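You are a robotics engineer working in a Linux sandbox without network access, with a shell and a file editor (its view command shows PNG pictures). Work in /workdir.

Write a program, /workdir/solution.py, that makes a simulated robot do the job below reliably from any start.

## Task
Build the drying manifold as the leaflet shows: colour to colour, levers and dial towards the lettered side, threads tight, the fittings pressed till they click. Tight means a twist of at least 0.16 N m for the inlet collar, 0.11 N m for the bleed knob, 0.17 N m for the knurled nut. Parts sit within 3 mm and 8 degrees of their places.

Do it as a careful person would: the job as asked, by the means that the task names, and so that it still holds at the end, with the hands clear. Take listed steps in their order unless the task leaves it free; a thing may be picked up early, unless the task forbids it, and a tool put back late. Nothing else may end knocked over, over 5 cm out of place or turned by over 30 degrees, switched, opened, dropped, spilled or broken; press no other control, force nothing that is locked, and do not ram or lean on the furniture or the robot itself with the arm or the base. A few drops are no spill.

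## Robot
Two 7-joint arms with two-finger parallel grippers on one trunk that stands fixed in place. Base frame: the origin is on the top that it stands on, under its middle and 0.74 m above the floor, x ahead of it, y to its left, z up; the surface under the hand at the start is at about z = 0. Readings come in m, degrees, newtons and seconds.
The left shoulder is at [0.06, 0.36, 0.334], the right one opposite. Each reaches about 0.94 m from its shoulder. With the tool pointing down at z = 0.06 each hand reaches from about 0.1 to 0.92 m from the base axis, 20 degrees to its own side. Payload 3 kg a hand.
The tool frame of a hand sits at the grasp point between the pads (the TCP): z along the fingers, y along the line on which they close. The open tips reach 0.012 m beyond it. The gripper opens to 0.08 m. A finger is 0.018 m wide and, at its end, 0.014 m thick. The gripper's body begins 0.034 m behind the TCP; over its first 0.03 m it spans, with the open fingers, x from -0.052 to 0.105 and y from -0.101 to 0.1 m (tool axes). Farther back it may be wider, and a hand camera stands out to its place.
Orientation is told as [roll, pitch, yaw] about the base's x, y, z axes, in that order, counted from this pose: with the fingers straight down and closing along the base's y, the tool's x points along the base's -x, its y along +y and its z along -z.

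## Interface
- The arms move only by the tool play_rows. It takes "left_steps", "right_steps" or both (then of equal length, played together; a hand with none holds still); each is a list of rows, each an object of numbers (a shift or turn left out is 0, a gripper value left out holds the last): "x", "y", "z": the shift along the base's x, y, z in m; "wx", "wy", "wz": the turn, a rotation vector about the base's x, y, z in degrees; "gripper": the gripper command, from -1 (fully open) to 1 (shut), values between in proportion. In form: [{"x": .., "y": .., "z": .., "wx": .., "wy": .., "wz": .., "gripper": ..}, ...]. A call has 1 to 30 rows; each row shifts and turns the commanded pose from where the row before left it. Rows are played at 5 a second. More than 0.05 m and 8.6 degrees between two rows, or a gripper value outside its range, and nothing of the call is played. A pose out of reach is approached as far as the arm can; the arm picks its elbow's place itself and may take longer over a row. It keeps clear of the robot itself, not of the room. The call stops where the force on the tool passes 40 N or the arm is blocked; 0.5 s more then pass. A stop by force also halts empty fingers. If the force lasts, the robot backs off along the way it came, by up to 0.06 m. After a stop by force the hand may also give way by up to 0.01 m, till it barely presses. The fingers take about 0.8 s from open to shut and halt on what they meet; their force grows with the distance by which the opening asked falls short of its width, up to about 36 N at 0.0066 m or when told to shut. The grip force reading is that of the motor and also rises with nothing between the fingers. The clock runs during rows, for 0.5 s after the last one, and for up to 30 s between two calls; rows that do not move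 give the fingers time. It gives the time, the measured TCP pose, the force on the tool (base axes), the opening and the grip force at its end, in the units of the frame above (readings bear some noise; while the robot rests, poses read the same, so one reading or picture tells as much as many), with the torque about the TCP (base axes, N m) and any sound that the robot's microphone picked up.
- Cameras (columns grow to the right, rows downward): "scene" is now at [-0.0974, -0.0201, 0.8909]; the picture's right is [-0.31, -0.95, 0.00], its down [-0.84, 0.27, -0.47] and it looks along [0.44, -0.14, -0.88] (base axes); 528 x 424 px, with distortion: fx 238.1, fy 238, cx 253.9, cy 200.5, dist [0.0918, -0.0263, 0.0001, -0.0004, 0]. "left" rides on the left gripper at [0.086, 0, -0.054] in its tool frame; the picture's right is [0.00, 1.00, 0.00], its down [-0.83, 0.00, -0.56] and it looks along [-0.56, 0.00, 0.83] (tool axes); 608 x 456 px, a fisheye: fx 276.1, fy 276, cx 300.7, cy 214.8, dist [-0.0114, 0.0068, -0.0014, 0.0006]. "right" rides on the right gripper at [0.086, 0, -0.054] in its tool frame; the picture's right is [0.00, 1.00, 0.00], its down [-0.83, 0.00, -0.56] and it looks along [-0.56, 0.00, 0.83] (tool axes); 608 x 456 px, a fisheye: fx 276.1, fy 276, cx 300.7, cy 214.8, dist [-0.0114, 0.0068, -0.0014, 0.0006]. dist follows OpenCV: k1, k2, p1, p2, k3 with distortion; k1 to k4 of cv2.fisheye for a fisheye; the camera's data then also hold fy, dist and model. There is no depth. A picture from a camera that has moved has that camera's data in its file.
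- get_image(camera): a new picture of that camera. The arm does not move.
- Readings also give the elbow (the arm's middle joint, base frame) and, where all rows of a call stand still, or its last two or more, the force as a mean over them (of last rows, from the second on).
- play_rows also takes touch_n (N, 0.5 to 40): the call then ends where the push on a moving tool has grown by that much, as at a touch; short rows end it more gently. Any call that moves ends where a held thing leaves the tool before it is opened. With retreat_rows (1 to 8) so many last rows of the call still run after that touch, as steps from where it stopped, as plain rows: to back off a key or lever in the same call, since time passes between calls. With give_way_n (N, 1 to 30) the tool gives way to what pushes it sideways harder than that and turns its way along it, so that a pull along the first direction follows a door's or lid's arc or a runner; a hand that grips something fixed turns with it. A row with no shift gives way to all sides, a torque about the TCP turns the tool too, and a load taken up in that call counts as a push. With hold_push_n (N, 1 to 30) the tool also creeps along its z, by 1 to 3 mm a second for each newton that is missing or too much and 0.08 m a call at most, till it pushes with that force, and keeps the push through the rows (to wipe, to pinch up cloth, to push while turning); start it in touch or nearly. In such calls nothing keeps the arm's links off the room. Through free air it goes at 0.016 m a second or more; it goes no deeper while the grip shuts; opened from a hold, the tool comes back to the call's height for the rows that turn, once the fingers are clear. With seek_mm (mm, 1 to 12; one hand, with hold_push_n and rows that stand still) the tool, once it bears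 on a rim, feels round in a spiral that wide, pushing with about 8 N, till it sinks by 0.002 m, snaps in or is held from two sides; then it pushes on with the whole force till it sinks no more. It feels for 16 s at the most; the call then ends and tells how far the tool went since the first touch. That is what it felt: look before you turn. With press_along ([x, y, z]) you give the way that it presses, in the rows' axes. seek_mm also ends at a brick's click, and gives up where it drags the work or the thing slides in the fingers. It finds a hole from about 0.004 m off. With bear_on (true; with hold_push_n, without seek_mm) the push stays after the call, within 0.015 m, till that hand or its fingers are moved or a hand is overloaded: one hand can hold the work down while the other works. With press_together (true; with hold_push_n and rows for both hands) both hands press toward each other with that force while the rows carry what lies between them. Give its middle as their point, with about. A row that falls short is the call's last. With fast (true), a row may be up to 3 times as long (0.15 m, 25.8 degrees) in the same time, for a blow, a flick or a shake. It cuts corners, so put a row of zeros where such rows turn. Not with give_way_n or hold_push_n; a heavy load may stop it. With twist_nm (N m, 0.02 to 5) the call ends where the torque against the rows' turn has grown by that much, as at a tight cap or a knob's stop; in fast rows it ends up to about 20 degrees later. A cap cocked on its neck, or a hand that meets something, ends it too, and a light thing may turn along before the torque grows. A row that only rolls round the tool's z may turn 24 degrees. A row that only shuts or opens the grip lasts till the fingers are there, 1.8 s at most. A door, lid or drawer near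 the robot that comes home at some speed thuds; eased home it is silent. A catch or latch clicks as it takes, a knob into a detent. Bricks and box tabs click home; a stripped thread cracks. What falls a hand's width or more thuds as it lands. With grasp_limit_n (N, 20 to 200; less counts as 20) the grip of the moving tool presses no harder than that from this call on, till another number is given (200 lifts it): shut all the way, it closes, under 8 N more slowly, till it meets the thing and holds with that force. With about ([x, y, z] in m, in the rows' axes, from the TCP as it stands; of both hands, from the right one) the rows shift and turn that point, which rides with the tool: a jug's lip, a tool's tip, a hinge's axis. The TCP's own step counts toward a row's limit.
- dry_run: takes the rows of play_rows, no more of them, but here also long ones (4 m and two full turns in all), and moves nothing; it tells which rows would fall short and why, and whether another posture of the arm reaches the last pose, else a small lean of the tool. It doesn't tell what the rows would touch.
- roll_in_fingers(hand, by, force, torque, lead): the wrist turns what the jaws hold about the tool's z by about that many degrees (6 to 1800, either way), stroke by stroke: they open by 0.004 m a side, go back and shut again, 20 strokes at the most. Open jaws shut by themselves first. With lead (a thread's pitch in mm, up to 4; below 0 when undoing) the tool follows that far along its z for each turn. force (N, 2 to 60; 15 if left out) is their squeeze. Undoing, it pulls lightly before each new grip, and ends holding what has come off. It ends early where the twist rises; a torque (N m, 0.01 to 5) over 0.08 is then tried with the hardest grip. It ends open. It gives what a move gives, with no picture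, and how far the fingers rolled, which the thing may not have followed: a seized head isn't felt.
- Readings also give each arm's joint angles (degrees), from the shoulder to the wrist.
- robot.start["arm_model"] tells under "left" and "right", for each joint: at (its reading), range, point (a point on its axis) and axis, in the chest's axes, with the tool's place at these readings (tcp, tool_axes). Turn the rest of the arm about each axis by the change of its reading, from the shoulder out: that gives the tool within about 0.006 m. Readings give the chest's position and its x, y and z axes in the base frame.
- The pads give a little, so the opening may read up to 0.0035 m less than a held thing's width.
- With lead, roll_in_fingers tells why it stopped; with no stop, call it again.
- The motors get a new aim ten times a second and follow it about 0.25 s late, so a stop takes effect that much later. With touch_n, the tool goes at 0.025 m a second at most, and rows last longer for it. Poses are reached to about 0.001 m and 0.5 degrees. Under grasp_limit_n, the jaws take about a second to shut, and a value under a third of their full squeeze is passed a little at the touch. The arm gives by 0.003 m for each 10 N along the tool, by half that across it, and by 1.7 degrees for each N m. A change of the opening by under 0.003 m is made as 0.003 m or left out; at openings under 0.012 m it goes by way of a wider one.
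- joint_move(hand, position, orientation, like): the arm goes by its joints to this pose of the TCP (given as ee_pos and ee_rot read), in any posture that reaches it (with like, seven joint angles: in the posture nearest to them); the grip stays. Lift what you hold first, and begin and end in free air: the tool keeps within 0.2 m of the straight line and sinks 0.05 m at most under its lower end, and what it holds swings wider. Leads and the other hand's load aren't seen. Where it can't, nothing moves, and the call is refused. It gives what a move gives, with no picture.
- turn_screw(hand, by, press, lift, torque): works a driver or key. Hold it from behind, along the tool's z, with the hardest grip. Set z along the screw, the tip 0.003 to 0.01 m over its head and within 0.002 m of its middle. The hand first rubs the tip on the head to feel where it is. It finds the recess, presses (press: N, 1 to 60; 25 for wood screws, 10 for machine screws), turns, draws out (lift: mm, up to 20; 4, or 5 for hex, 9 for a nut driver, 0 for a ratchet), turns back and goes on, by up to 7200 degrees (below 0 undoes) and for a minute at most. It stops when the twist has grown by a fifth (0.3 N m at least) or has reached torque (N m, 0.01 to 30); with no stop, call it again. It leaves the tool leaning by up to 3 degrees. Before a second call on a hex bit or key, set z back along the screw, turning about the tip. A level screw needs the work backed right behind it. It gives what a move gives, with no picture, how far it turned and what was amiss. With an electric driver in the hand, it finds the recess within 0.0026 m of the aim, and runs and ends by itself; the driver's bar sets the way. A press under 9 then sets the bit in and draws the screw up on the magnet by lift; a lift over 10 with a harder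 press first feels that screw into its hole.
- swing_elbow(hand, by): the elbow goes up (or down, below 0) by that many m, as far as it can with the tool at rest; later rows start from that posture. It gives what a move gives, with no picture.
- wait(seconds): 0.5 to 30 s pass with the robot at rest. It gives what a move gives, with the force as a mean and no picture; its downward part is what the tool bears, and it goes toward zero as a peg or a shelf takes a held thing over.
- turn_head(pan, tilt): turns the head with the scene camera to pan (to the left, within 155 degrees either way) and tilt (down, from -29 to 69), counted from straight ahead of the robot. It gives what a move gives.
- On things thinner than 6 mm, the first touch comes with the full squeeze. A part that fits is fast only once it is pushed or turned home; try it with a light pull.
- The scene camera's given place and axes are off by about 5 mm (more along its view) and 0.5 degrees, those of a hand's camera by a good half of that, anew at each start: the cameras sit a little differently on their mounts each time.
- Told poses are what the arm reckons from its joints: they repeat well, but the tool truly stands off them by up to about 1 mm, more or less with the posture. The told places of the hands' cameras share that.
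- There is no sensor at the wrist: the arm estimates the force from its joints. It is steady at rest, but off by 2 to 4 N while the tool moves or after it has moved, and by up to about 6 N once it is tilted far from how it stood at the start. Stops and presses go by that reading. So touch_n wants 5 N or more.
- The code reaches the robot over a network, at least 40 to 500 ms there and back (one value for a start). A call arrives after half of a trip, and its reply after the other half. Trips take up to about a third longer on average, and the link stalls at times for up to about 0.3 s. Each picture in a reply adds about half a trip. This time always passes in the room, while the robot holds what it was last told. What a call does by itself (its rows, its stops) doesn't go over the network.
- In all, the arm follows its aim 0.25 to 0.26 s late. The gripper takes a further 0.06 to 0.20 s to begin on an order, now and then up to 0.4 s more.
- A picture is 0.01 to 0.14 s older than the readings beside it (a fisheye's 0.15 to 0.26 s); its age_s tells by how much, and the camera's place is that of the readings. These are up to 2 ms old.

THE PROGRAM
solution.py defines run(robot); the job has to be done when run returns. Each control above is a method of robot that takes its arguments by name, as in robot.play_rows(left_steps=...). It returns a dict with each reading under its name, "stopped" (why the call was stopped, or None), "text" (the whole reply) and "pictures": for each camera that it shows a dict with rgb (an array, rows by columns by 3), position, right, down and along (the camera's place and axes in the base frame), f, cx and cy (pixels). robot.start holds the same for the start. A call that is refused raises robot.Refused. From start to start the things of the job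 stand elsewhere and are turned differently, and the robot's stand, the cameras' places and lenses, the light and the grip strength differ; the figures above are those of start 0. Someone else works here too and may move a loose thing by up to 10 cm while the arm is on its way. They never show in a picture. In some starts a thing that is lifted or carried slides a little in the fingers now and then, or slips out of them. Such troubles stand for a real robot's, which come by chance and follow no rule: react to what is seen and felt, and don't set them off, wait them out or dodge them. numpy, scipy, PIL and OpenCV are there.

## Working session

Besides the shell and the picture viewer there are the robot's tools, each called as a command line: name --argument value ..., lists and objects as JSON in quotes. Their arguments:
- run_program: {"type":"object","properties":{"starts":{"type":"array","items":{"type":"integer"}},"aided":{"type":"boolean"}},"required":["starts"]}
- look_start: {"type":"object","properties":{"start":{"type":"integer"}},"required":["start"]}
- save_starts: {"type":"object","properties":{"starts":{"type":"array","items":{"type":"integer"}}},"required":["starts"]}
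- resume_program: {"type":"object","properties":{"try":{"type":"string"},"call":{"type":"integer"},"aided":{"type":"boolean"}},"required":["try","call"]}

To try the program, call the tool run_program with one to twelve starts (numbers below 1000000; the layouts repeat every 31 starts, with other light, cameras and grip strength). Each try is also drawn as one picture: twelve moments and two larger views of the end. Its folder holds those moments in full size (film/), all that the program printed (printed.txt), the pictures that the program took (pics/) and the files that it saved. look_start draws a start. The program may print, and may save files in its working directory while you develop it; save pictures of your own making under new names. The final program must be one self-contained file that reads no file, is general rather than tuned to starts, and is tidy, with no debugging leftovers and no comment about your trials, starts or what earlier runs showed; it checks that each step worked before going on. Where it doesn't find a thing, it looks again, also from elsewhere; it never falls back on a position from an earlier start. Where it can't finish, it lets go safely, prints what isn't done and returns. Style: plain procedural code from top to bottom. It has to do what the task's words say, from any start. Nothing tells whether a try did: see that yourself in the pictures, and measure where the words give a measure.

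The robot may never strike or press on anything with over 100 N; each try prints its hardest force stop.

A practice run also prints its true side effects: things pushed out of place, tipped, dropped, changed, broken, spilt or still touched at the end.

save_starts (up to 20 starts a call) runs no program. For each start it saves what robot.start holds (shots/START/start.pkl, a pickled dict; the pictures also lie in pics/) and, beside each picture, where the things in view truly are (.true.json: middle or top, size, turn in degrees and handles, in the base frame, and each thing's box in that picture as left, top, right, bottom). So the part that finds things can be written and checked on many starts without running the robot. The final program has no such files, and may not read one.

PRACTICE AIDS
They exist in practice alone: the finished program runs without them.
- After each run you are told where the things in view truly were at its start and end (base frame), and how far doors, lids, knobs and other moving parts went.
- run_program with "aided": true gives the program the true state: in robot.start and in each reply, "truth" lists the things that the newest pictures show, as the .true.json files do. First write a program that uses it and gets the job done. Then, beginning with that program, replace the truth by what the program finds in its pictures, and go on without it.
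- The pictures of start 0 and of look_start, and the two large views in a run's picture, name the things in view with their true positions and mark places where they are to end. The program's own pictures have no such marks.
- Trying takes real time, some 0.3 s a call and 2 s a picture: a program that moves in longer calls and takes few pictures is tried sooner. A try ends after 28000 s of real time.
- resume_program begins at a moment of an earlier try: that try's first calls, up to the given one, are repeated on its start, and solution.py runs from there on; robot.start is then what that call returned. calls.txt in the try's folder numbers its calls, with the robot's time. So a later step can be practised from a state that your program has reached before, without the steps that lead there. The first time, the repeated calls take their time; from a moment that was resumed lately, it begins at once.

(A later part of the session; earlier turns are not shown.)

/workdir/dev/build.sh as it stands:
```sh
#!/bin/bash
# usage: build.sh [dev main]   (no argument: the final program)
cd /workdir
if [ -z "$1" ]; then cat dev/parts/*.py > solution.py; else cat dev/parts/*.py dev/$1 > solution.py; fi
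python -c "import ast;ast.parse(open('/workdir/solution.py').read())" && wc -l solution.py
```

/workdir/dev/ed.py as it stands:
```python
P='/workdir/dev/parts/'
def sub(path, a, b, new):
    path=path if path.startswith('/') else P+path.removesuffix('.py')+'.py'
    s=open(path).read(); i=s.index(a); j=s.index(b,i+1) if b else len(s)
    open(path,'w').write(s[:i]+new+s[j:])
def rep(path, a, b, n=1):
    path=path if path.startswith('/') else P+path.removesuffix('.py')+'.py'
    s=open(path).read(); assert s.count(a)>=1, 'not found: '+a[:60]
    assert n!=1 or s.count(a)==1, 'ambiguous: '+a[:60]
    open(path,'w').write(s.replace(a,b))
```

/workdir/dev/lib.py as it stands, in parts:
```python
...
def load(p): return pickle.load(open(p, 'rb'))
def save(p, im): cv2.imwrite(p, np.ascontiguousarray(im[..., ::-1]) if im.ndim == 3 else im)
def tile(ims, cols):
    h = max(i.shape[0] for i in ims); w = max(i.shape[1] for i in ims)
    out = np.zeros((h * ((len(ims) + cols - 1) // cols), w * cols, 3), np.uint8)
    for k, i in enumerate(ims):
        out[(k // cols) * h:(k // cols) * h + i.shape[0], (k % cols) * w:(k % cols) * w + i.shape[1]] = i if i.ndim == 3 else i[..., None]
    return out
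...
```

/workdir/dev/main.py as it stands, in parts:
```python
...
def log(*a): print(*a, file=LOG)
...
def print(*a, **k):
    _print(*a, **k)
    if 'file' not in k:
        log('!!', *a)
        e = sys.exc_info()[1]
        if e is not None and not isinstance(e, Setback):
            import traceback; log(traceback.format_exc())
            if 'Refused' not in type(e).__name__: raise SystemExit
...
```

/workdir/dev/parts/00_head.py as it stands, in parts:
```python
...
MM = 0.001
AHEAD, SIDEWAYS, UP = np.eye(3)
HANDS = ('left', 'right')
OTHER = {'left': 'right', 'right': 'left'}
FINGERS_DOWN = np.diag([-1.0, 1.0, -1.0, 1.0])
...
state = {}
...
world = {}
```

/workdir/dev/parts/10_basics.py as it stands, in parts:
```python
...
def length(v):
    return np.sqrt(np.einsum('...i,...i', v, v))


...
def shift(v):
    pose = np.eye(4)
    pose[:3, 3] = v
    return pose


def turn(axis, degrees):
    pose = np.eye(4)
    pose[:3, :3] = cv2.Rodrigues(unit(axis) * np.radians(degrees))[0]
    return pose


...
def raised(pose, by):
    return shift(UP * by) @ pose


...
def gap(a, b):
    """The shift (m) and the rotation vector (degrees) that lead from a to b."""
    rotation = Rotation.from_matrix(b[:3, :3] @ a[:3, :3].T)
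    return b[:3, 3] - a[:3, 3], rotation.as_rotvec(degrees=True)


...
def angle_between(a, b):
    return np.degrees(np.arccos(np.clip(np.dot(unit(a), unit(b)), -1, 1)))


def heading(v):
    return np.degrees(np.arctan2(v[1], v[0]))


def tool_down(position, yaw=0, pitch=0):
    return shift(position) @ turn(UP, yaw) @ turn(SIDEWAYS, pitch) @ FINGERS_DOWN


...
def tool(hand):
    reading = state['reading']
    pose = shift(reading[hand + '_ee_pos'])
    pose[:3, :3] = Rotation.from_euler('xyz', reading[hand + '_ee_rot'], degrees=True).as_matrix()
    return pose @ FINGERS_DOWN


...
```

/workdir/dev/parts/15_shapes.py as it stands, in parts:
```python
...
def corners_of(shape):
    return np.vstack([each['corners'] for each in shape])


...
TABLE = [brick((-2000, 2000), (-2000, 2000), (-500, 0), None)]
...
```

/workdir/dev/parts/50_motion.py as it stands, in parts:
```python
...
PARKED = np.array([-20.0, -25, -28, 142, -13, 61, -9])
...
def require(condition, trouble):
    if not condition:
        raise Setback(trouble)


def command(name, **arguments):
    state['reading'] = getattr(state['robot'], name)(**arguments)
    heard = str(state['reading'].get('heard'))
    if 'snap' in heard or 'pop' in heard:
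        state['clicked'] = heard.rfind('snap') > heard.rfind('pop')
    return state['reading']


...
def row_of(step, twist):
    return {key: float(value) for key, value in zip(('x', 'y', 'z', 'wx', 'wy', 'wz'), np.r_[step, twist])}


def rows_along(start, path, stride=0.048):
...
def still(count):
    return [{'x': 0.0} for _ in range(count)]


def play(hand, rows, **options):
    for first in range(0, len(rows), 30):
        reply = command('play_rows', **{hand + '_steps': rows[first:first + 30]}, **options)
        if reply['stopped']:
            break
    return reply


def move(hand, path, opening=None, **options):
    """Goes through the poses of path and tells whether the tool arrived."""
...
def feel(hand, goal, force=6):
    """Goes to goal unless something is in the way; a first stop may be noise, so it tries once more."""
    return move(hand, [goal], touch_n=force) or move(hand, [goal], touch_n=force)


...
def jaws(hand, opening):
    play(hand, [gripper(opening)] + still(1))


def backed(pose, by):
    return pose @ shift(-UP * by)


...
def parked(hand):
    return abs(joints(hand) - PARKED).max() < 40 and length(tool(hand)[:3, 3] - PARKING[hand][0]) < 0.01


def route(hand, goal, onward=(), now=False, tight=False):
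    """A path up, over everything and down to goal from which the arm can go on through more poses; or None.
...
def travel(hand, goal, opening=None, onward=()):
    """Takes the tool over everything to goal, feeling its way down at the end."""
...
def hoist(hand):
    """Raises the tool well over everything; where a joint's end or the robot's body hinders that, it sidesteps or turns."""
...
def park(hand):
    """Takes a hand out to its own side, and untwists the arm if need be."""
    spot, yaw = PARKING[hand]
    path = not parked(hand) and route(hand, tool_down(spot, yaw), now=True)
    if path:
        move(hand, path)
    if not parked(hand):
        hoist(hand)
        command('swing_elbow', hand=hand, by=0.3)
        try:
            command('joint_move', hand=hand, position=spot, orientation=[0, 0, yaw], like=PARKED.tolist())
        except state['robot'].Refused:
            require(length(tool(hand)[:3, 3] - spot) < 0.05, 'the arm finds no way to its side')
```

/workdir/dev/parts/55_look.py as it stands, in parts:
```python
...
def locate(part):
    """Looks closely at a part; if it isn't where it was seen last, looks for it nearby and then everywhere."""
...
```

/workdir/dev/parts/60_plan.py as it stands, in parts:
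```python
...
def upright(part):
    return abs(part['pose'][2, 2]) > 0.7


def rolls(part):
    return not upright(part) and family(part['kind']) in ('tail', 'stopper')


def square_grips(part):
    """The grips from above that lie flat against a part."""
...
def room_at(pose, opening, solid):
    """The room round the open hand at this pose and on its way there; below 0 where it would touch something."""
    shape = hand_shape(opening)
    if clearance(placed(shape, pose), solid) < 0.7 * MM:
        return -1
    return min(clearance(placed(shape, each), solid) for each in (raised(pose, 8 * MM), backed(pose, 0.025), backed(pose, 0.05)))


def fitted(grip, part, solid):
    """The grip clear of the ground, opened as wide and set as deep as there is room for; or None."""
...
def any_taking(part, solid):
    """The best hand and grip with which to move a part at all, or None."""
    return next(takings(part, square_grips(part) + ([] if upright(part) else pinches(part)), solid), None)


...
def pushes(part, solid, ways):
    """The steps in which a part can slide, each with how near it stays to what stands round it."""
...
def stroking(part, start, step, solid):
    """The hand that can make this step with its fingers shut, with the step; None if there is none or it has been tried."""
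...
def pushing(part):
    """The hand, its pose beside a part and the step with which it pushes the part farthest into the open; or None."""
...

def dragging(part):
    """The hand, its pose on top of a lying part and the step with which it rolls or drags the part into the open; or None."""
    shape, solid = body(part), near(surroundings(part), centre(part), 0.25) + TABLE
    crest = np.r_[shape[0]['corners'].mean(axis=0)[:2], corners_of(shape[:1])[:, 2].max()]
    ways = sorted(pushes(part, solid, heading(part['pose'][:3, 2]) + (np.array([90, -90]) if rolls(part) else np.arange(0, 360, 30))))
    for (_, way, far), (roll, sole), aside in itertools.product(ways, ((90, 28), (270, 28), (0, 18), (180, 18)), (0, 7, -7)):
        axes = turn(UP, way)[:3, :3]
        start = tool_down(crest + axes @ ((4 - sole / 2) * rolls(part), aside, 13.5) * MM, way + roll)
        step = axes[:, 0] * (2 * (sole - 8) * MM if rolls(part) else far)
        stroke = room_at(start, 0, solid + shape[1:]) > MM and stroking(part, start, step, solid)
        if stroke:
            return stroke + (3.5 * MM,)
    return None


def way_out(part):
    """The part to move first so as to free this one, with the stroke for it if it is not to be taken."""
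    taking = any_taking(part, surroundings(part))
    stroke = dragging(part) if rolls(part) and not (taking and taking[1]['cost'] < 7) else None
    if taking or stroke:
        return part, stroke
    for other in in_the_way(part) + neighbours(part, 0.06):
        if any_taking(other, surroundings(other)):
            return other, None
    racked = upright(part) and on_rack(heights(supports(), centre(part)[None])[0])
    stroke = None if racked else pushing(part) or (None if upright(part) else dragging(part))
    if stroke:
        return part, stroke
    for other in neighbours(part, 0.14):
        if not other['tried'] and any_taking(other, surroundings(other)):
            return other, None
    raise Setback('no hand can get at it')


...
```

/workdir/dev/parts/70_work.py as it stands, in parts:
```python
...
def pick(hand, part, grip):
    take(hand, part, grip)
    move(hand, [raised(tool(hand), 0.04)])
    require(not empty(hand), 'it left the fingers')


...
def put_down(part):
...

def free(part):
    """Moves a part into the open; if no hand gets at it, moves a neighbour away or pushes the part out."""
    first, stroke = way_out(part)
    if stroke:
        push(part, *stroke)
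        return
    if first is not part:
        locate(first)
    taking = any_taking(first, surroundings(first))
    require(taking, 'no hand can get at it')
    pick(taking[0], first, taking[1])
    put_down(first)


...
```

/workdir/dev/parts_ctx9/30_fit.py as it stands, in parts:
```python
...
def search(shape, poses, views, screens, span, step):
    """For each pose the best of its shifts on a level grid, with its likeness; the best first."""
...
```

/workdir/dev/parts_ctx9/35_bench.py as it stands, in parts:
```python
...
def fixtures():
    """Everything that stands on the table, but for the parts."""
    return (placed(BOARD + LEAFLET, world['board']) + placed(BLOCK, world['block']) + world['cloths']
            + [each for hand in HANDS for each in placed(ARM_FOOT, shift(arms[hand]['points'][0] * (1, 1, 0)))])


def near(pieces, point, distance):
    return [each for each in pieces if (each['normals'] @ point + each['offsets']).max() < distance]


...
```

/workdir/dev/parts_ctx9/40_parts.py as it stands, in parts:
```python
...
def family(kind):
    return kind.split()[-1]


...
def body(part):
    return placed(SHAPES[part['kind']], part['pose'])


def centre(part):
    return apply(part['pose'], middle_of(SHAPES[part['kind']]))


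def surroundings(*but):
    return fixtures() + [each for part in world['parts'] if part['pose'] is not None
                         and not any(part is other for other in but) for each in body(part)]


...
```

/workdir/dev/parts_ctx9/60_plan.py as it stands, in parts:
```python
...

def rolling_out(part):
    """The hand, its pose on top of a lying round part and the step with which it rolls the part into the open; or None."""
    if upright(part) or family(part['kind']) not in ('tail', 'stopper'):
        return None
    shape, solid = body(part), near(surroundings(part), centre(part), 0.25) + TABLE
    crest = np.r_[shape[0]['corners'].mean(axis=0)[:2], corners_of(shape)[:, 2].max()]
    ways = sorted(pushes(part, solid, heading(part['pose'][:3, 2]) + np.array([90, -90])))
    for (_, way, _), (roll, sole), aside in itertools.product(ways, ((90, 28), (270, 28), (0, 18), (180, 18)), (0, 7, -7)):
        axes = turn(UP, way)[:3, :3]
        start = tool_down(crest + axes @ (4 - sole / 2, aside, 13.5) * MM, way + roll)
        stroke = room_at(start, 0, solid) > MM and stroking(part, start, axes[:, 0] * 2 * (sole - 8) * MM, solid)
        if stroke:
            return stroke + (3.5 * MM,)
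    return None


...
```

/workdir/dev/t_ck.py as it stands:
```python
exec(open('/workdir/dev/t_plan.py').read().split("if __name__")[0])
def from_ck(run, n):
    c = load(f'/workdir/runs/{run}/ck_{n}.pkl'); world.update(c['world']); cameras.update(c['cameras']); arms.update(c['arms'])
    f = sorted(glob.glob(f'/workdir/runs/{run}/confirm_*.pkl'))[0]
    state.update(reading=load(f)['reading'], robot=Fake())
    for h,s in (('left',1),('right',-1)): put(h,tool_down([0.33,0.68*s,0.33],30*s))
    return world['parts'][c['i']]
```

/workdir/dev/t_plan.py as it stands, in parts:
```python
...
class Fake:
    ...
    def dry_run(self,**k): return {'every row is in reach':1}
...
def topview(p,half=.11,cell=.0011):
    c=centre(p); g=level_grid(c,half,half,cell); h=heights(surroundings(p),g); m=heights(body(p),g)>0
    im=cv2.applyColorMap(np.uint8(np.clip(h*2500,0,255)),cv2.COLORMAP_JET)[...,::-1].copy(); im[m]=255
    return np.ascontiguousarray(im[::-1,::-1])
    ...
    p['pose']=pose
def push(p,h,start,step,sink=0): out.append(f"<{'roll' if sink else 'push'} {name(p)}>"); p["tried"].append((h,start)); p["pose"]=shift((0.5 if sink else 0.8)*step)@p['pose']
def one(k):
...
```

run_program --starts '[25,27,29]' --aided true

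```text
start 25: the program ran to its end; ended at 255 s after 114 calls; force stops 1, the hardest at 40 N; side effects: none; picture: runs/031_start25/film.png
truly, at the start (base frame, m): manifold block middle [0.405, -0.18, 0.04], turned -90.0 degrees; pleated filter middle [0.486, 0.067, 0.03], turned 139.0 degrees; hanging eye middle [0.235, -0.506, 0.036], turned 62.0 degrees; inlet collar middle [0.591, 0.109, 0.025], turned 83.0 degrees; knurled nut middle [0.141, -0.063, 0.01], turned 172.0 degrees; knurled nut middle [0.117, -0.175, 0.01], turned -126.0 degrees; bleed knob middle [0.435, -0.476, 0.022], turned 62.0 degrees; pressure gauge middle [0.393, -0.422, 0.045], turned -90.0 degrees; blanking stopper middle [0.298, 0.075, 0.019], turned 178.0 degrees; blanking stopper middle [0.495, -0.038, 0.019], turned 39.0 degrees; red valve middle [0.284, -0.007, 0.017], turned 167.0 degrees; blue valve middle [0.442, 0.125, 0.017], turned 16.0 degrees; yellow valve middle [0.243, 0.076, 0.017], turned -59.0 degrees; green valve middle [0.433, 0.012, 0.017], turned 8.0 degrees; red hose tail middle [0.393, -0.474, 0.035], turned -90.0 degrees; blue hose tail middle [0.449, -0.389, 0.017], turned -86.0 degrees
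truly, at the end (base frame, m): manifold block middle [0.405, -0.18, 0.04], turned -90.0 degrees; pleated filter middle [0.236, -0.055, 0.03], turned 139.0 degrees; hanging eye middle [0.235, -0.506, 0.036], turned 62.0 degrees; inlet collar middle [0.591, 0.109, 0.025], turned 83.0 degrees; knurled nut middle [0.141, -0.063, 0.01], turned 172.0 degrees; knurled nut middle [0.117, -0.175, 0.01], turned -126.0 degrees; bleed knob middle [0.435, -0.476, 0.022], turned 62.0 degrees; pressure gauge middle [0.393, -0.422, 0.045], turned -90.0 degrees; blanking stopper middle [0.298, 0.075, 0.019], turned 178.0 degrees; blanking stopper middle [0.495, -0.038, 0.019], turned 39.0 degrees; red valve middle [0.284, -0.006, 0.017], turned 167.0 degrees; blue valve middle [0.442, 0.125, 0.017], turned 16.0 degrees; yellow valve middle [0.243, 0.076, 0.017], turned -59.0 degrees; green valve middle [0.44, 0.016, 0.017], turned 9.0 degrees; red hose tail middle [0.393, -0.474, 0.035], turned -90.0 degrees; blue hose tail middle [0.449, -0.389, 0.018], turned -86.0 degrees

start 27: the program ran to its end; ended at 82 s after 52 calls; force stops 0; side effects: none; picture: runs/031_start27/film.png
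truly, at the start (base frame, m): manifold block middle [0.405, -0.18, 0.04], turned -90.0 degrees; pleated filter middle [0.478, 0.025, 0.03], turned -90.0 degrees; hanging eye middle [0.2, -0.452, 0.037], turned -133.0 degrees; inlet collar middle [0.473, 0.105, 0.034], turned -90.0 degrees; knurled nut middle [0.142, -0.267, 0.01], turned 35.0 degrees; knurled nut middle [0.233, -0.273, 0.019], turned -173.0 degrees; bleed knob middle [0.439, -0.477, 0.022], turned -92.0 degrees; pressure gauge middle [0.483, -0.409, 0.018], turned -18.0 degrees; blanking stopper middle [0.292, 0.108, 0.019], turned -144.0 degrees; blanking stopper middle [0.425, 0.053, 0.019], turned 170.0 degrees; red valve middle [0.229, 0.086, 0.017], turned 85.0 degrees; blue valve middle [0.389, 0.11, 0.036], turned -90.0 degrees; yellow valve middle [0.265, -0.04, 0.017], turned -170.0 degrees; green valve middle [0.54, 0.088, 0.014], turned 71.0 degrees; red hose tail middle [0.446, -0.367, 0.017], turned 166.0 degrees; blue hose tail middle [0.338, -0.37, 0.035], turned -90.0 degrees
truly, at the end (base frame, m): manifold block middle [0.405, -0.18, 0.04], turned -90.0 degrees; pleated filter middle [0.478, 0.025, 0.03], turned -90.0 degrees; hanging eye middle [0.235, 0.025, 0.037], turned 2.0 degrees; inlet collar middle [0.473, 0.105, 0.034], turned -90.0 degrees; knurled nut middle [0.142, -0.267, 0.01], turned 35.0 degrees; knurled nut middle [0.233, -0.273, 0.019], turned -173.0 degrees; bleed knob middle [0.439, -0.477, 0.022], turned -92.0 degrees; pressure gauge middle [0.483, -0.409, 0.018], turned -18.0 degrees; blanking stopper middle [0.292, 0.108, 0.019], turned -144.0 degrees; blanking stopper middle [0.425, 0.053, 0.019], turned 170.0 degrees; red valve middle [0.229,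 0.086, 0.017], turned 85.0 degrees; blue valve middle [0.389, 0.11, 0.036], turned -90.0 degrees; yellow valve middle [0.265, -0.04, 0.017], turned -170.0 degrees; green valve middle [0.54, 0.088, 0.014], turned 71.0 degrees; red hose tail middle [0.446, -0.367, 0.017], turned 166.0 degrees; blue hose tail middle [0.338, -0.37, 0.035], turned -90.0 degrees

start 29: the program ran to its end; ended at 94 s after 53 calls; force stops 0; side effects: none; picture: runs/031_start29/film.png
truly, at the start (base frame, m): manifold block middle [0.39, -0.176, 0.04], turned -93.0 degrees; pleated filter middle [0.446, 0.018, 0.03], turned -91.0 degrees; hanging eye middle [0.258, -0.18, 0.037], turned -90.0 degrees; inlet collar middle [0.473, 0.105, 0.034], turned -90.0 degrees; knurled nut middle [0.253, -0.033, 0.019], turned 131.0 degrees; knurled nut middle [0.193, -0.2, 0.019], turned -163.0 degrees; bleed knob middle [0.338, -0.474, 0.026], turned -90.0 degrees; pressure gauge middle [0.448, -0.475, 0.018], turned 56.0 degrees; blanking stopper middle [0.297, 0.067, 0.019], turned -88.0 degrees; blanking stopper middle [0.495, -0.084, 0.019], turned 152.0 degrees; red valve middle [0.273, -0.076, 0.017], turned 60.0 degrees; blue valve middle [0.551, 0.064, 0.008], turned -24.0 degrees; yellow valve middle [0.247, 0.085, 0.017], turned -19.0 degrees; green valve middle [0.389, 0.006, 0.036], turned -90.0 degrees; red hose tail middle [0.439, -0.375, 0.017], turned -180.0 degrees; blue hose tail middle [0.464, -0.43, 0.017], turned 62.0 degrees
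truly, at the end (base frame, m): manifold block middle [0.39, -0.176, 0.04], turned -93.0 degrees; pleated filter middle [0.446, 0.018, 0.03], turned -91.0 degrees; hanging eye middle [0.258, -0.18, 0.037], turned -90.0 degrees; inlet collar middle [0.473, 0.105, 0.034], turned -90.0 degrees; knurled nut middle [0.253, -0.033, 0.019], turned 131.0 degrees; knurled nut middle [0.193, -0.2, 0.019], turned -163.0 degrees; bleed knob middle [0.338, -0.474, 0.026], turned -90.0 degrees; pressure gauge middle [0.448, -0.475, 0.018], turned 56.0 degrees; blanking stopper middle [0.297, 0.067, 0.019], turned -88.0 degrees; blanking stopper middle [0.495, -0.084, 0.019], turned 152.0 degrees; red valve middle [0.273, -0.076, 0.017], turned 60.0 degrees; blue valve middle [0.551, 0.064, 0.008], turned -24.0 degrees; yellow valve middle [0.247, 0.085, 0.017], turned -19.0 degrees; green valve middle [0.389, 0.006, 0.036], turned -90.0 degrees; red hose tail middle [0.439, -0.375, 0.017], turned -180.0 degrees; blue hose tail middle [0.464, -0.43, 0.017], turned 62.0 degrees
```

```bash
cd /workdir && for k in 25 27 29; do python dev/lg.py 031_start$k | cut -c1-230; done
```

```text
layout 25
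 confirm green valve pic2 n2 0.71 at [432.6 12.3 18.2] tilt 90 err [-0.4 0.3 1.2] tt 90
== free 12 green valve call 15 t 32 real 12
 push green valve left [429.7 5.3 42.6] step [32.6 -12.8 0.] sink 0.0035 lean 0
 #24 l row 1: touch p[431.8 3.7 41.3] f[-0.1, -1.7, 3.0] w0.0
 #25 l row 1: touch p[433.8 3.9 41.2] f[-0.2, -1.0, 3.4] w0.0
 confirm green valve pic4 n2 0.68 at [434.2 11. 17.5] tilt 90 err [0.2 -1. 0.5] tt 90
== free 12 green valve call 35 t 81 real 35
 confirm filter pic6 n2 0.59 at [485.4 67.6 30.] tilt 0 err [-0.6 0.6 -0.] tt 0
 take filter left top w36 o50 cost 0.0 lean 0
 taken pic7 w34.8
 put down filter w34.8
 #62 l row 4: touch p[235.2 -54.8 48.1] f[0.6, -0.7, 0.3] w34.8
 release rise -24.4
 #71 swing_elbow l hand: left, by: 0.3 left hand out of reach, approached as far as the arm can: row 1 p[330.1 679. 330.5] f[0.8, -0.3, 1.1] w79.8
 joints before [-163. 46. 122. 140. -39. 74. 12.] [330.1 679. 330.5]
 #72 joint_move l hand: left, position: [0.33, 0.68, 0.33], orientation: [0, 0, 30], like: [-20.0, -25.0, -28.0, 142.0, -13.0, 61.0, -9.0] p[330.2 679.6 329.8] f[1.6, -1.2, -0.4] w79.8
 confirm green valve pic9 n2 0.67 at [434.3 11.4 17.5] tilt 90 err [0.3 -0.6 0.5] tt 90
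== free 12 green valve call 75 t 162 real 72
 push green valve right [431.6 4.4 42.5] step [27.3 21.9 0.] sink 0.0035 lean 0
 #83 r row 1: touch p[433.9 5.2 41.2] f[0.8, -0.9, 3.8] w0.0
 #84 r row 1: 40N p[436.6 7.4 41.4] f[0.2, -1.1, 3.5] w0.0
 confirm green valve pic11 n2 0.66 at [435.4 12.2 17.5] tilt 90 err [-0.6 0.2 0.5] tt 90
== free 12 green valve call 95 t 207 real 94
 push green valve left [437.1 -0.3 42.5] step [27.2 22.1 0.] sink 0.0035 lean 0
 #105 l row 1: touch p[440.3 1.2 41.1] f[0.0, -1.2, 1.7] w0.0
 #106 l row 1: touch p[443.4 4.5 41.] f[0.3, 0.8, 2.9] w0.0
cpu 22
== end call 114 t 255 real 113
layout 27
 confirm eye pic2 n2 0.79 at [198.7 -452.3 37.9] tilt 1 err [-1.3 -0.3 0.9] tt 0 yaw 137 true 137.0
== free 2 eye call 15 t 21 real 10
 take eye right foot w38 o52 cost 3.8 lean 45
 taken pic3 w37.7
 put down eye w37.7
 release rise -39.2
 confirm eye pic5 n2 0.75 at [233.8 25.1 37.] tilt 0 err [-1.2 0.1 0.] tt 0 yaw 91 true -88.0
plan ok
cpu 4
== end call 52 t 82 real 38
layout 29
 confirm green tail pic2 n2 0.64 at [337.8 -423.1 35.] tilt 0
== free 16 green tail call 15 t 27 real 12
 take green tail right top w12 o26 cost 1.2 lean 15
 taken pic3 w10.1
 put down green tail w10.1
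 #34 r row 4: touch p[260.7 20.2 51.2] f[-1.7, 1.6, -0.3] w10.1
 release rise -62.6
 confirm green tail pic5 n2 0.60 at [260.5 19.3 32.] tilt 0
plan ok
cpu 6
== end call 53 t 94 real 41
```

```bash
cd /workdir && cat > dev/exp_body.py <<'EOF'
def go(k, P, robot):
    p = P[12]; f = P[0]
    locate(f); t = any_taking(f, surroundings(f)); pick(t[0], f, t[1]); put_down(f)
    def truth():
        robot.get_image(camera='left'); return [t['centre'] for t in D['truth'] if t['name'] == 'green valve']
    for way, force, stride in ((90, 5, 0.003), (30, 4, 0.003), (0, 6, 0.002), (90, 3, 0.005)):
        locate(p); hand = 'left'; park('right')
        shape = body(p); crest = np.r_[shape[0]['corners'].mean(axis=0)[:2], corners_of(shape[:1])[:, 2].max()]
        start = tool_down(crest + (0, 0.003, 0.0135), 90); step = turn(UP, way)[:3, 0] * 0.02
        travel(hand, backed(start, 0.05), 0, [start]); feel(hand, start)
        log('before', truth(), tool(hand)[:3, 3] * 1000, state['reading']['left_ft_force'])
        play(hand, still(6), hold_push_n=force)
        log('pressed', tool(hand)[:3, 3] * 1000, state['reading']['left_ft_force'])
        for half in range(2):
            play(hand, rows_along(tool(hand), [shift(step / 2) @ tool(hand)], stride), hold_push_n=force)
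            log('dragged', way, force, truth(), tool(hand)[:3, 3] * 1000, state['reading']['left_ft_force'])
        move(hand, [backed(tool(hand), 0.05)]); log('after', truth())
        t = truth()
        if t: p['pose'] = shift((t[0] - centre(p)) * (1, 1, 0)) @ p['pose']
go(k, P, robot)
EOF
dev/build.sh exp1.py
```

```text
1900 solution.py
```

run_program --starts '[25]' --aided true

```text
start 25: the program crashed; ended at 89 s after 47 calls; force stops 0; side effects: none; picture: runs/032_start25/film.png
truly, at the start (base frame, m): manifold block middle [0.405, -0.18, 0.04], turned -90.0 degrees; pleated filter middle [0.486, 0.067, 0.03], turned 139.0 degrees; hanging eye middle [0.235, -0.506, 0.036], turned 62.0 degrees; inlet collar middle [0.591, 0.109, 0.025], turned 83.0 degrees; knurled nut middle [0.141, -0.063, 0.01], turned 172.0 degrees; knurled nut middle [0.117, -0.175, 0.01], turned -126.0 degrees; bleed knob middle [0.435, -0.476, 0.022], turned 62.0 degrees; pressure gauge middle [0.393, -0.422, 0.045], turned -90.0 degrees; blanking stopper middle [0.298, 0.075, 0.019], turned 178.0 degrees; blanking stopper middle [0.495, -0.038, 0.019], turned 39.0 degrees; red valve middle [0.284, -0.007, 0.017], turned 167.0 degrees; blue valve middle [0.442, 0.125, 0.017], turned 16.0 degrees; yellow valve middle [0.243, 0.076, 0.017], turned -59.0 degrees; green valve middle [0.433, 0.012, 0.017], turned 8.0 degrees; red hose tail middle [0.393, -0.474, 0.035], turned -90.0 degrees; blue hose tail middle [0.449, -0.389, 0.017], turned -86.0 degrees
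truly, at the end (base frame, m): manifold block middle [0.405, -0.18, 0.04], turned -90.0 degrees; pleated filter middle [0.236, -0.055, 0.03], turned 139.0 degrees; hanging eye middle [0.235, -0.506, 0.036], turned 62.0 degrees; inlet collar middle [0.591, 0.109, 0.025], turned 83.0 degrees; knurled nut middle [0.141, -0.063, 0.01], turned 172.0 degrees; knurled nut middle [0.117, -0.175, 0.01], turned -126.0 degrees; bleed knob middle [0.435, -0.476, 0.022], turned 62.0 degrees; pressure gauge middle [0.393, -0.422, 0.045], turned -90.0 degrees; blanking stopper middle [0.298, 0.075, 0.019], turned 178.0 degrees; blanking stopper middle [0.495, -0.038, 0.019], turned 39.0 degrees; red valve middle [0.284, -0.007, 0.017], turned 167.0 degrees; blue valve middle [0.442, 0.125, 0.017], turned 16.0 degrees; yellow valve middle [0.243, 0.076, 0.017], turned -59.0 degrees; green valve middle [0.433, 0.012, 0.017], turned 8.0 degrees; red hose tail middle [0.393, -0.474, 0.035], turned -90.0 degrees; blue hose tail middle [0.449, -0.389, 0.017], turned -86.0 degrees
Traceback (most recent call last):
  File "solution.py", line 1897, in run
    exec(open('/workdir/dev/exp_body.py').read(), globals(), dict(k=k, P=world['parts'], robot=robot))
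    ~~~~^^^^^^^^^^^^^^^^^^^^^^^^^^^^^^^^^^^^^^^^^^^^^^^^^^^^^^^^^^^^^^^^^^^^^^^^^^^^^^^^^^^^^^^^^^^^^^
  File "<string>", line 20, in <module>
  File "<string>", line 10, in go
  File "solution.py", line 951, in travel
    require(path, 'out of reach')
    ~~~~~~~^^^^^^^^^^^^^^^^^^^^^^
  File "solution.py", line 812, in require
    raise Setback(trouble)
<run_path>.Setback: out of reach
```

```bash
cd /workdir && python dev/lg.py 032_start25 | cut -c1-200 | tail -n +7 | grep -v "^ #.* hp[0-9] "
```

```text
 release rise -24.3
 #41 swing_elbow l hand: left, by: 0.3 left hand out of reach, approached as far as the arm can: row 1 p[330.8 678.4 330.] f[1.1, -1.3, 0.3] w79.8
 joints before [-57. -22. 7. 142. 3. 60. -22.] [330.8 678.4 330.]
 #42 joint_move l hand: left, position: [0.33, 0.68, 0.33], orientation: [0, 0, 30], like: [-20.0, -25.0, -28.0, 142.0, -13.0, 61.0, -9.0] p[330.4 679.8 329.8] f[2.1, -1.4, 1.6] w79.8
 confirm green valve pic5 n2 0.72 at [432.6 12.1 18.2] tilt 90 err [-0.4 0.1 1.2] tt 90
cpu 3
== end call 47 t 88 real 41
```

```bash
cd /workdir && python - <<'EOF'
exec(open('/workdir/dev/ed.py').read())
sub('50_motion',"    if not parked(hand):\n        hoist(hand)",None,'''    for by in (0.3, -0.1, 0.3):
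        if not parked(hand):
            hoist(hand)
            try:
                command('joint_move', hand=hand, position=spot, orientation=[0, 0, yaw], like=PARKED.tolist())
            except state['robot'].Refused:
                command('swing_elbow', hand=hand, by=by)
    require(length(tool(hand)[:3, 3] - spot) < 0.05, 'the arm finds no way to its side')
''')
rep('/workdir/dev/exp_body.py',"start = tool_down(crest + (0, 0.003, 0.0135), 90);","start = next(s for s in [tool_down(crest + (0, 0.003, 0.0135), y) for y in (90, -90, 0)] if route(hand, backed(s, 0.05), [s]));")
EOF
dev/build.sh exp1.py
```

```text
1901 solution.py
```

run_program --starts '[25]' --aided true

```text
start 25: the program ran to its end; ended at 245 s after 135 calls; force stops 0; side effects: none; picture: runs/033_start25/film.png
truly, at the start (base frame, m): manifold block middle [0.405, -0.18, 0.04], turned -90.0 degrees; pleated filter middle [0.486, 0.067, 0.03], turned 139.0 degrees; hanging eye middle [0.235, -0.506, 0.036], turned 62.0 degrees; inlet collar middle [0.591, 0.109, 0.025], turned 83.0 degrees; knurled nut middle [0.141, -0.063, 0.01], turned 172.0 degrees; knurled nut middle [0.117, -0.175, 0.01], turned -126.0 degrees; bleed knob middle [0.435, -0.476, 0.022], turned 62.0 degrees; pressure gauge middle [0.393, -0.422, 0.045], turned -90.0 degrees; blanking stopper middle [0.298, 0.075, 0.019], turned 178.0 degrees; blanking stopper middle [0.495, -0.038, 0.019], turned 39.0 degrees; red valve middle [0.284, -0.007, 0.017], turned 167.0 degrees; blue valve middle [0.442, 0.125, 0.017], turned 16.0 degrees; yellow valve middle [0.243, 0.076, 0.017], turned -59.0 degrees; green valve middle [0.433, 0.012, 0.017], turned 8.0 degrees; red hose tail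 middle [0.393, -0.474, 0.035], turned -90.0 degrees; blue hose tail middle [0.449, -0.389, 0.017], turned -86.0 degrees
truly, at the end (base frame, m): manifold block middle [0.405, -0.18, 0.04], turned -90.0 degrees; pleated filter middle [0.237, -0.055, 0.03], turned 140.0 degrees; hanging eye middle [0.235, -0.506, 0.036], turned 62.0 degrees; inlet collar middle [0.591, 0.109, 0.025], turned 83.0 degrees; knurled nut middle [0.141, -0.063, 0.01], turned 172.0 degrees; knurled nut middle [0.117, -0.175, 0.01], turned -126.0 degrees; bleed knob middle [0.435, -0.476, 0.022], turned 62.0 degrees; pressure gauge middle [0.393, -0.422, 0.045], turned -90.0 degrees; blanking stopper middle [0.298, 0.075, 0.019], turned 178.0 degrees; blanking stopper middle [0.495, -0.038, 0.019], turned 39.0 degrees; red valve middle [0.284, -0.006, 0.017], turned 167.0 degrees; blue valve middle [0.442, 0.125, 0.017], turned 16.0 degrees; yellow valve middle [0.243, 0.076, 0.017], turned -59.0 degrees; green valve middle [0.449, 0.021, 0.017], turned 7.0 degrees; red hose tail middle [0.393, -0.474, 0.035], turned -90.0 degrees; blue hose tail middle [0.449, -0.389, 0.018], turned -86.0 degrees
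```

```bash
cd /workdir && python dev/lg.py 033_start25 | cut -c1-200 | tail -n +7 | grep -v "^ #.* hp[0-9] "
```

```text
 release rise -24.4
 joints before [-76. -24. 24. 142. 11. 61. -29.] [330.2 679.7 330.2]
 #41 joint_move l hand: left, position: [0.33, 0.68, 0.33], orientation: [0, 0, 30], like: [-20.0, -25.0, -28.0, 142.0, -13.0, 61.0, -9.0] p[330.1 680.1 330.] f[0.9, -1.0, 1.5] w79.8
 confirm green valve pic5 n2 0.71 at [432.5 12.3 18.2] tilt 90 err [-0.5 0.3 1.2] tt 90
before [[0.433, 0.012, 0.017]] [429.6 8.1 43.] [1.0, -0.9, 0.8]
pressed [430. 7.9 41.3] [-0.4, 0.8, 5.7]
dragged 90 5 [[0.433, 0.013, 0.017]] [429.6 16.4 41.3] [1.2, -2.2, 3.8]
dragged 90 5 [[0.433, 0.016, 0.019]] [429.7 26.9 42.8] [0.3, -2.5, 8.4]
after [[0.433, 0.014, 0.017]]
 confirm green valve pic12 n2 0.67 at [432.8 14.7 18.2] tilt 90 err [-0.2 0.7 1.2] tt 90
before [[0.433, 0.014, 0.017]] [429.3 10.8 42.4] [0.5, 0.5, 0.1]
pressed [429.6 10.8 41.2] [0.1, 1.2, 3.7]
dragged 30 4 [[0.435, 0.015, 0.017]] [437.7 15.7 41.2] [-1.7, -0.1, 4.8]
dragged 30 4 [[0.439, 0.017, 0.017]] [446.6 20.8 41.2] [-1.1, 0.2, 4.4]
after [[0.439, 0.017, 0.017]]
 confirm green valve pic19 n2 0.67 at [438.9 16.9 17.5] tilt 90 err [-0.1 -0.1 0.5] tt 90
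before [[0.439, 0.017, 0.017]] [436.6 12.7 41.8] [0.1, -0.8, -0.3]
pressed [436.7 12.4 41.3] [-1.7, 0.6, 5.4]
dragged 0 6 [[0.444, 0.017, 0.017]] [446.1 12.3 41.4] [-4.5, 0.8, 6.2]
dragged 0 6 [[0.448, 0.017, 0.017]] [456.1 12.4 41.1] [-4.2, 0.4, 5.7]
after [[0.448, 0.017, 0.017]]
 confirm green valve pic26 n2 0.66 at [447.9 16.8 17.5] tilt 90 err [-0.1 -0.2 0.5] tt 90
before [[0.448, 0.017, 0.017]] [445.5 13. 43.1] [1.9, -0.9, 1.0]
pressed [445.6 12.9 41.4] [0.8, -0.1, 3.0]
dragged 90 3 [[0.449, 0.019, 0.017]] [445.2 22.6 41.5] [1.2, -3.5, 4.5]
dragged 90 3 [[0.449, 0.022, 0.019]] [445.1 32.5 42.6] [1.5, -3.2, 4.7]
after [[0.449, 0.021, 0.017]]
cpu 7
== end call 135 t 244 real 137
```

```bash
cd /workdir && export OMP_NUM_THREADS=1 OPENBLAS_NUM_THREADS=1 && python - <<'EOF'
exec(open('/workdir/dev/ed.py').read())
sub('60_plan','def dragging(','def way_out(','''def rolling_out(part):
    """The hand, its pose on top of a lying part and the step with which it rolls or drags the part sideways; or None."""
    shape, solid = body(part), near(surroundings(part), centre(part), 0.25) + TABLE
    crest = np.r_[shape[0]['corners'].mean(axis=0)[:2], corners_of(shape[:1])[:, 2].max()]
    ways = [] if upright(part) else sorted(pushes(part, solid, heading(part['pose'][:3, 2]) + np.array([90, -90])))
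    for (_, way, _), (roll, sole), aside in itertools.product(ways, ((90, 28), (270, 28), (0, 18), (180, 18)), (0, 7, -7)):
        axes = turn(UP, way)[:3, :3]
        start = tool_down(crest + axes @ (4 - sole / 2, aside, 13.5) * MM, way + roll)
        stroke = room_at(start, 0, solid + shape[1:]) > MM and stroking(part, start, axes[:, 0] * 2 * (sole - 8) * MM, solid)
        if stroke:
            return stroke + (True,)
    return None


''')
rep('60_plan','''def rolls(part):
    return not upright(part) and family(part['kind']) in ('tail', 'stopper')


''','')
rep('60_plan',"    stroke = dragging(part) if rolls(part) and not (taking and taking[1]['cost'] < 7) else None\n","    easy = taking and taking[1]['cost'] < 7\n    stroke = rolling_out(part) if not easy and family(part['kind']) in ('tail', 'stopper') else None\n")
rep('60_plan',"pushing(part) or (None if upright(part) else dragging(part))\n","pushing(part) or rolling_out(part)\n")
sub('70_work','def push(','def free(','''def push(part, hand, start, step, on_top=False):
    """Moves a part towards the open with the shut fingers: pushes it with their side, or bears on it and draws it along."""
    part['tried'].append((hand, start))
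    park(OTHER[hand])
    travel(hand, backed(start, 0.05), 0, [start, shift(step) @ start])
    feel(hand, backed(start, 0.03))
    require(feel(hand, start), 'the fingers met something')
    if on_top:
        play(hand, still(4) + rows_along(start, [shift(step) @ start], 3 * MM), hold_push_n=5)
    else:
        feel(hand, shift(step) @ start, 7)
    part['pose'] = shift((0.5 if on_top else 0.8) * (tool(hand) - start)[:3, 3] * (1, 1, 0)) @ part['pose']
    eased = raised(tool(hand), 7 * MM) if on_top else shift(-0.1 * step) @ tool(hand)
    move(hand, [eased, backed(eased, 0.05)])


''')
EOF
python dev/t_plan.py 25 16 2>&1 | cut -c1-500; python dev/lg.py 029_start130 | grep -v "^ #" | sed -n '12,30p' | cut -c1-200; grep "dry_run" runs/029_start130/log.txt | sed -n '1,30p' | cut -c13-140 | sed 's/would fall short//; s/the arm would meet//' | sort | uniq -c | sort -rn | head -24
```

```text
25: [fil lt0] <roll greval> [greval la6] | [eye rf2] [nut lt1] [sto ra4] [sto ra7] [bluval la4] [blutai ra3] [yeltai rt0] [gretai rt1] 38s
multiprocessing.pool.RemoteTraceback: 
"""
Traceback (most recent call last):
  File "/workdir/dev/t_plan.py", line 31, in one
    setup(k); t0=time.time(); out[:]=[f'{k}:']; ims=[]
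    ~~~~~^^^
  File "/workdir/dev/t_plan.py", line 10, in setup
    d=load(surveys()[k]); state.update(reading=d['start'],robot=Fake()); read_arms(d['start'])
           ~~~~~~~~~^^^
KeyError: 16
"""

The above exception was the direct cause of the following exception:

Traceback (most recent call last):
  File "/workdir/dev/t_plan.py", line 52, in <module>
    R=sum(Pool(2).map(one,[int(a) for a in sys.argv[1:]] or list(surveys()),1),[])
          ~~~~~~~~~~~^^^^^^^^^^^^^^^^^^^^^^^^^^^^^^^^^^^^^^^^^^^^^^^^^^^^^^^^^
KeyError: 16
   (8 dry)
== free 3 nut call 146 t 186 real 745
   (17 dry)
!! nut: no hand can get at it
   (10 dry)
 confirm nut pic26 n2 0.67 at [143.7 -435.1 9.6] tilt 0 err [-0.3 -0.1 -0.4] tt 0
   (8 dry)
== free 3 nut call 195 t 223 real 808
   (17 dry)
!! nut: no hand can get at it
   (9 dry)
 confirm nut pic28 n2 0.67 at [143.7 -434.9 9.6] tilt 0 err [-0.3 0.1 -0.4] tt 0
   (8 dry)
== free 3 nut call 243 t 260 real 852
   (17 dry)
!! nut: no hand can get at it
survey [] t 343 real 967
   (10 dry)
 confirm nut pic47 n2 0.68 at [144. -435. 9.6] tilt 0 err [-0. 0. -0.4] tt 0
      3 right hand : row 13 (row 13:  the robot's body; short by 0.026 m and 0.0 degrees; no clear pos
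      3 right hand : row 12 (row 12:  the robot's body; short by 0.029 m and 0.0 degrees; no clear pos
      3 right hand : row 12 (row 12:  the robot's body; short by 0.026 m and 0.0 degrees; no clear pos
      3 right hand : row 11 (row 11:  the robot's body; short by 0.028 m and 0.0 degrees; no clear pos
      3 right hand : row 11 (row 11:  the robot's body; short by 0.024 m and 0.0 degrees; no clear pos
      3 right hand : row 10 (row 10:  the robot's body; short by 0.029 m and 0.0 degrees; no clear pos
      1 right hand : row 9 (row 9:  the robot's body; short by 0.028 m and 0.0 degrees; no clear postu
      1 right hand : row 9 (row 9:  the robot's body; short by 0.024 m and 0.0 degrees; no clear postu
      1 right hand : row 8 (row 8:  the robot's body; short by 0.03 m and 0.0 degrees; no clear postur
      1 right hand : row 7 (row 7:  the robot's body; short by 0.044 m and 0.0 degrees; no clear postu
      1 right hand : row 7 (row 7:  the robot's body; short by 0.029 m and 0.0 degrees; no clear postu
      1 right hand : row 7 (row 7:  the robot's body; short by 0.028 m and 0.0 degrees; no clear postu
      1 right hand : row 6 (row 6:  the robot's body; short by 0.011 m and 0.0 degrees; no clear postu
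      1 right hand : row 5 (row 5:  the robot's body; short by 0.006 m and 0.0 degrees; no clear postu
      1 right hand : row 13 (row 13:  the robot's body; short by 0.045 m and 0.0 degrees; no clear pos
      1 right hand : row 11 (row 11:  the robot's body; short by 0.03 m and 0.0 degrees; no clear post
      1 right hand : row 10 (row 10:  the robot's body; short by 0.03 m and 0.0 degrees; no clear post
      1 right hand : row 10 (row 10:  the robot's body; short by 0.026 m and 0.0 degrees; no clear pos
```

```bash
cd /workdir && grep -E "^(left|right)" runs/028_start6/log.txt | cut -c1-130 | sed 's/would fall short//' | awk '/OK/ || NR%6==0' | head -40; ls runs/029_start130/ | grep confirm | head -3
```

```text
right 30 -90 0 room -0 model False right : row 6, 7 (row 6: joint 2, 4 at its end ; short by 0.068 m and 0.0 degrees; no clear pos
confirm_019.pkl
confirm_021.pkl
confirm_024.pkl
```

```bash
cd /workdir && export OMP_NUM_THREADS=1 OPENBLAS_NUM_THREADS=1 && cat > dev/t_tmp.py <<'EOF'
exec(open('/workdir/dev/t_ck.py').read())
p=from_ck('029_start130',146)
print(p['pose'].round(3), centre(p))
for o in world['parts']:
    if o['pose'] is not None and length(centre(o)-centre(p))<0.2: print(o['kind'],centre(o)*1000)
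solid=near(surroundings(p),centre(p),0.25)+TABLE
for name,sol in (('all',solid),('fix',near(fixtures(),centre(p),0.25)+TABLE)):
  print(name)
  for g in square_grips(p):
    f=fitted(g,p,sol)
    if f:
        G=p['pose']@f['pose']; print(g['end'],round(angle_between(G[:3,2],-UP)),round(heading(-G[:3,2])),round(G[2,0],1),f"{f['cost']:.1f}",[route(h,backed(G,0.05),[G]) is not None for h in HANDS],end='; ')
  print()
v=load('runs/029_start130/confirm_024.pkl')['views']
save('/tmp/a.png',tile([v[0]['rgb'],v[1]['rgb'],cv2.resize(topview(p,.15,.0015),(456,456),interpolation=0)],3))
EOF
python dev/t_tmp.py
```

```text
[[ 0.99 -0.11  0.    0.14]
 [ 0.11  0.99  0.   -0.43]
 [-0.   -0.    1.    0.  ]
 [ 0.    0.    0.    1.  ]] [ 0.14 -0.44  0.01]
eye [ 265.52 -345.92   37.  ]
nut [ 143.89 -435.07    9.65]
nut [ 240.24 -502.18   18.65]
blue tail [ 337.99 -469.81   35.  ]
all
top 30 6 0.5 5.0 [False, False]; top 45 6 0.7 1.5 [False, False]; top 30 -84 -0.5 3.0 [False, False]; top 15 -84 -0.3 5.2 [False, False]; top 30 -69 -0.5 0.9 [False, False]; top 15 -69 -0.3 4.6 [False, False]; top 30 -54 -0.5 0.0 [False, False]; top 15 -54 -0.3 1.5 [False, False]; top 15 -39 -0.3 1.3 [False, False]; top 15 -24 -0.3 4.5 [False, False]; top 30 -9 -0.5 1.0 [False, False]; top 15 -9 -0.3 3.5 [False, False]; top 30 6 -0.5 1.3 [False, False]; top 45 -84 0.7 3.1 [False, False]; top 60 -84 0.9 3.9 [False, True]; top 45 -69 0.7 0.2 [False, False]; top 45 -54 0.7 0.0 [False, True]; top 45 -39 0.7 0.0 [False, True]; top 45 -24 0.7 0.0 [False, False]; top 45 -9 0.7 1.6 [False, False]; 
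fix
top 30 6 0.5 5.0 [False, False]; top 45 6 0.7 1.5 [False, False]; top 30 -84 -0.5 3.0 [False, False]; top 15 -84 -0.3 5.2 [False, False]; top 30 -69 -0.5 0.9 [False, False]; top 15 -69 -0.3 4.6 [False, False]; top 30 -54 -0.5 0.0 [False, False]; top 15 -54 -0.3 1.5 [False, False]; top 30 -39 -0.5 0.0 [False, False]; top 15 -39 -0.3 1.3 [False, False]; top 30 -24 -0.5 0.0 [False, False]; top 15 -24 -0.3 4.5 [False, False]; top 30 -9 -0.5 1.0 [False, False]; top 15 -9 -0.3 3.5 [False, False]; top 30 6 -0.5 1.3 [False, False]; top 60 -99 0.9 3.5 [False, True]; top 45 -84 0.7 3.1 [False, False]; top 60 -84 0.9 3.0 [False, True]; top 45 -69 0.7 0.2 [False, False]; top 45 -54 0.7 0.0 [False, True]; top 45 -39 0.7 0.0 [False, True]; top 45 -24 0.7 0.0 [False, False]; top 45 -9 0.7 0.0 [False, False]; 
```

View /tmp/a.png

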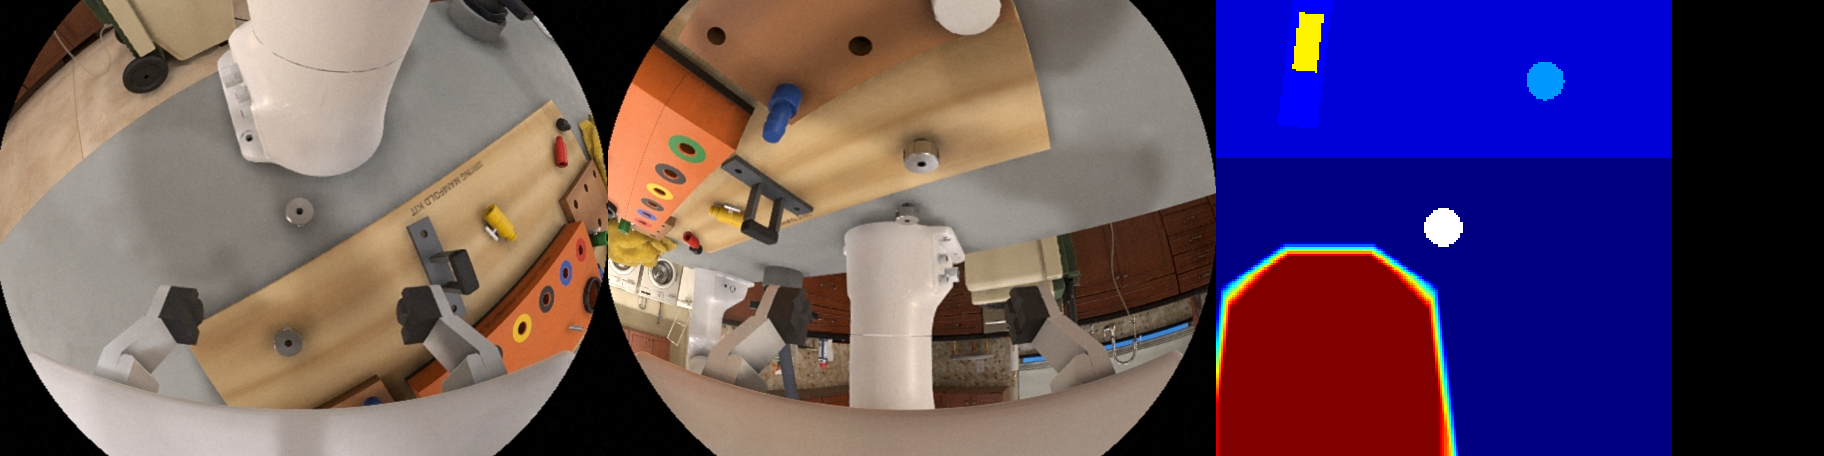

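```bash
cd /workdir && cat > dev/exp_body.py <<'EOF'
def go(k, P, robot):
    import re
    def dry(h, path):
        rows = [row_of(*gap(a, b)) for a, b in zip([tool(h)] + path, path)]
        r = robot.r.dry_run(**{h + '_steps': rows[:30]})
        if 'every row is in reach' in r: return 'OK'
        t = r['text']; m = re.search(r'short by ([\d.]+)', t)
        return ('B' if 'body' in t else 'A' if 'other arm' in t else 'J') + f"{float(m.group(1)) * 1000:.0f}" + ('*' if 'another posture' in t else '')
    c = np.array([0.144, -0.435, 0.016])
    for h, opening in (('right', 0.08), ('right', 0.032), ('left', 0.032)):
        park(OTHER[h])
        stage = tool_down([0.33, -0.5, 0.2], 0, 40) if h == 'right' else tool_down([0.33, -0.35, 0.2], 0, 40)
        log(h, opening, move(h, route(h, stage) or [stage], opening)); jaws(h, opening)
        for lean in (30, 45, 60, 75):
            for flip in (0, 180, 90):
                if opening == 0.08 and flip: continue
                out = []
                for az in range(-100, 41, 20):
                    g = shift(c) @ turn(UP, az) @ turn(SIDEWAYS, lean) @ FINGERS_DOWN @ turn(UP, flip)
                    out.append(dry(h, [backed(g, 0.1), g]))
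                log(h, lean, flip, *out)
go(k, P, robot)
EOF
dev/build.sh exp1.py
```

```text
1898 solution.py
```

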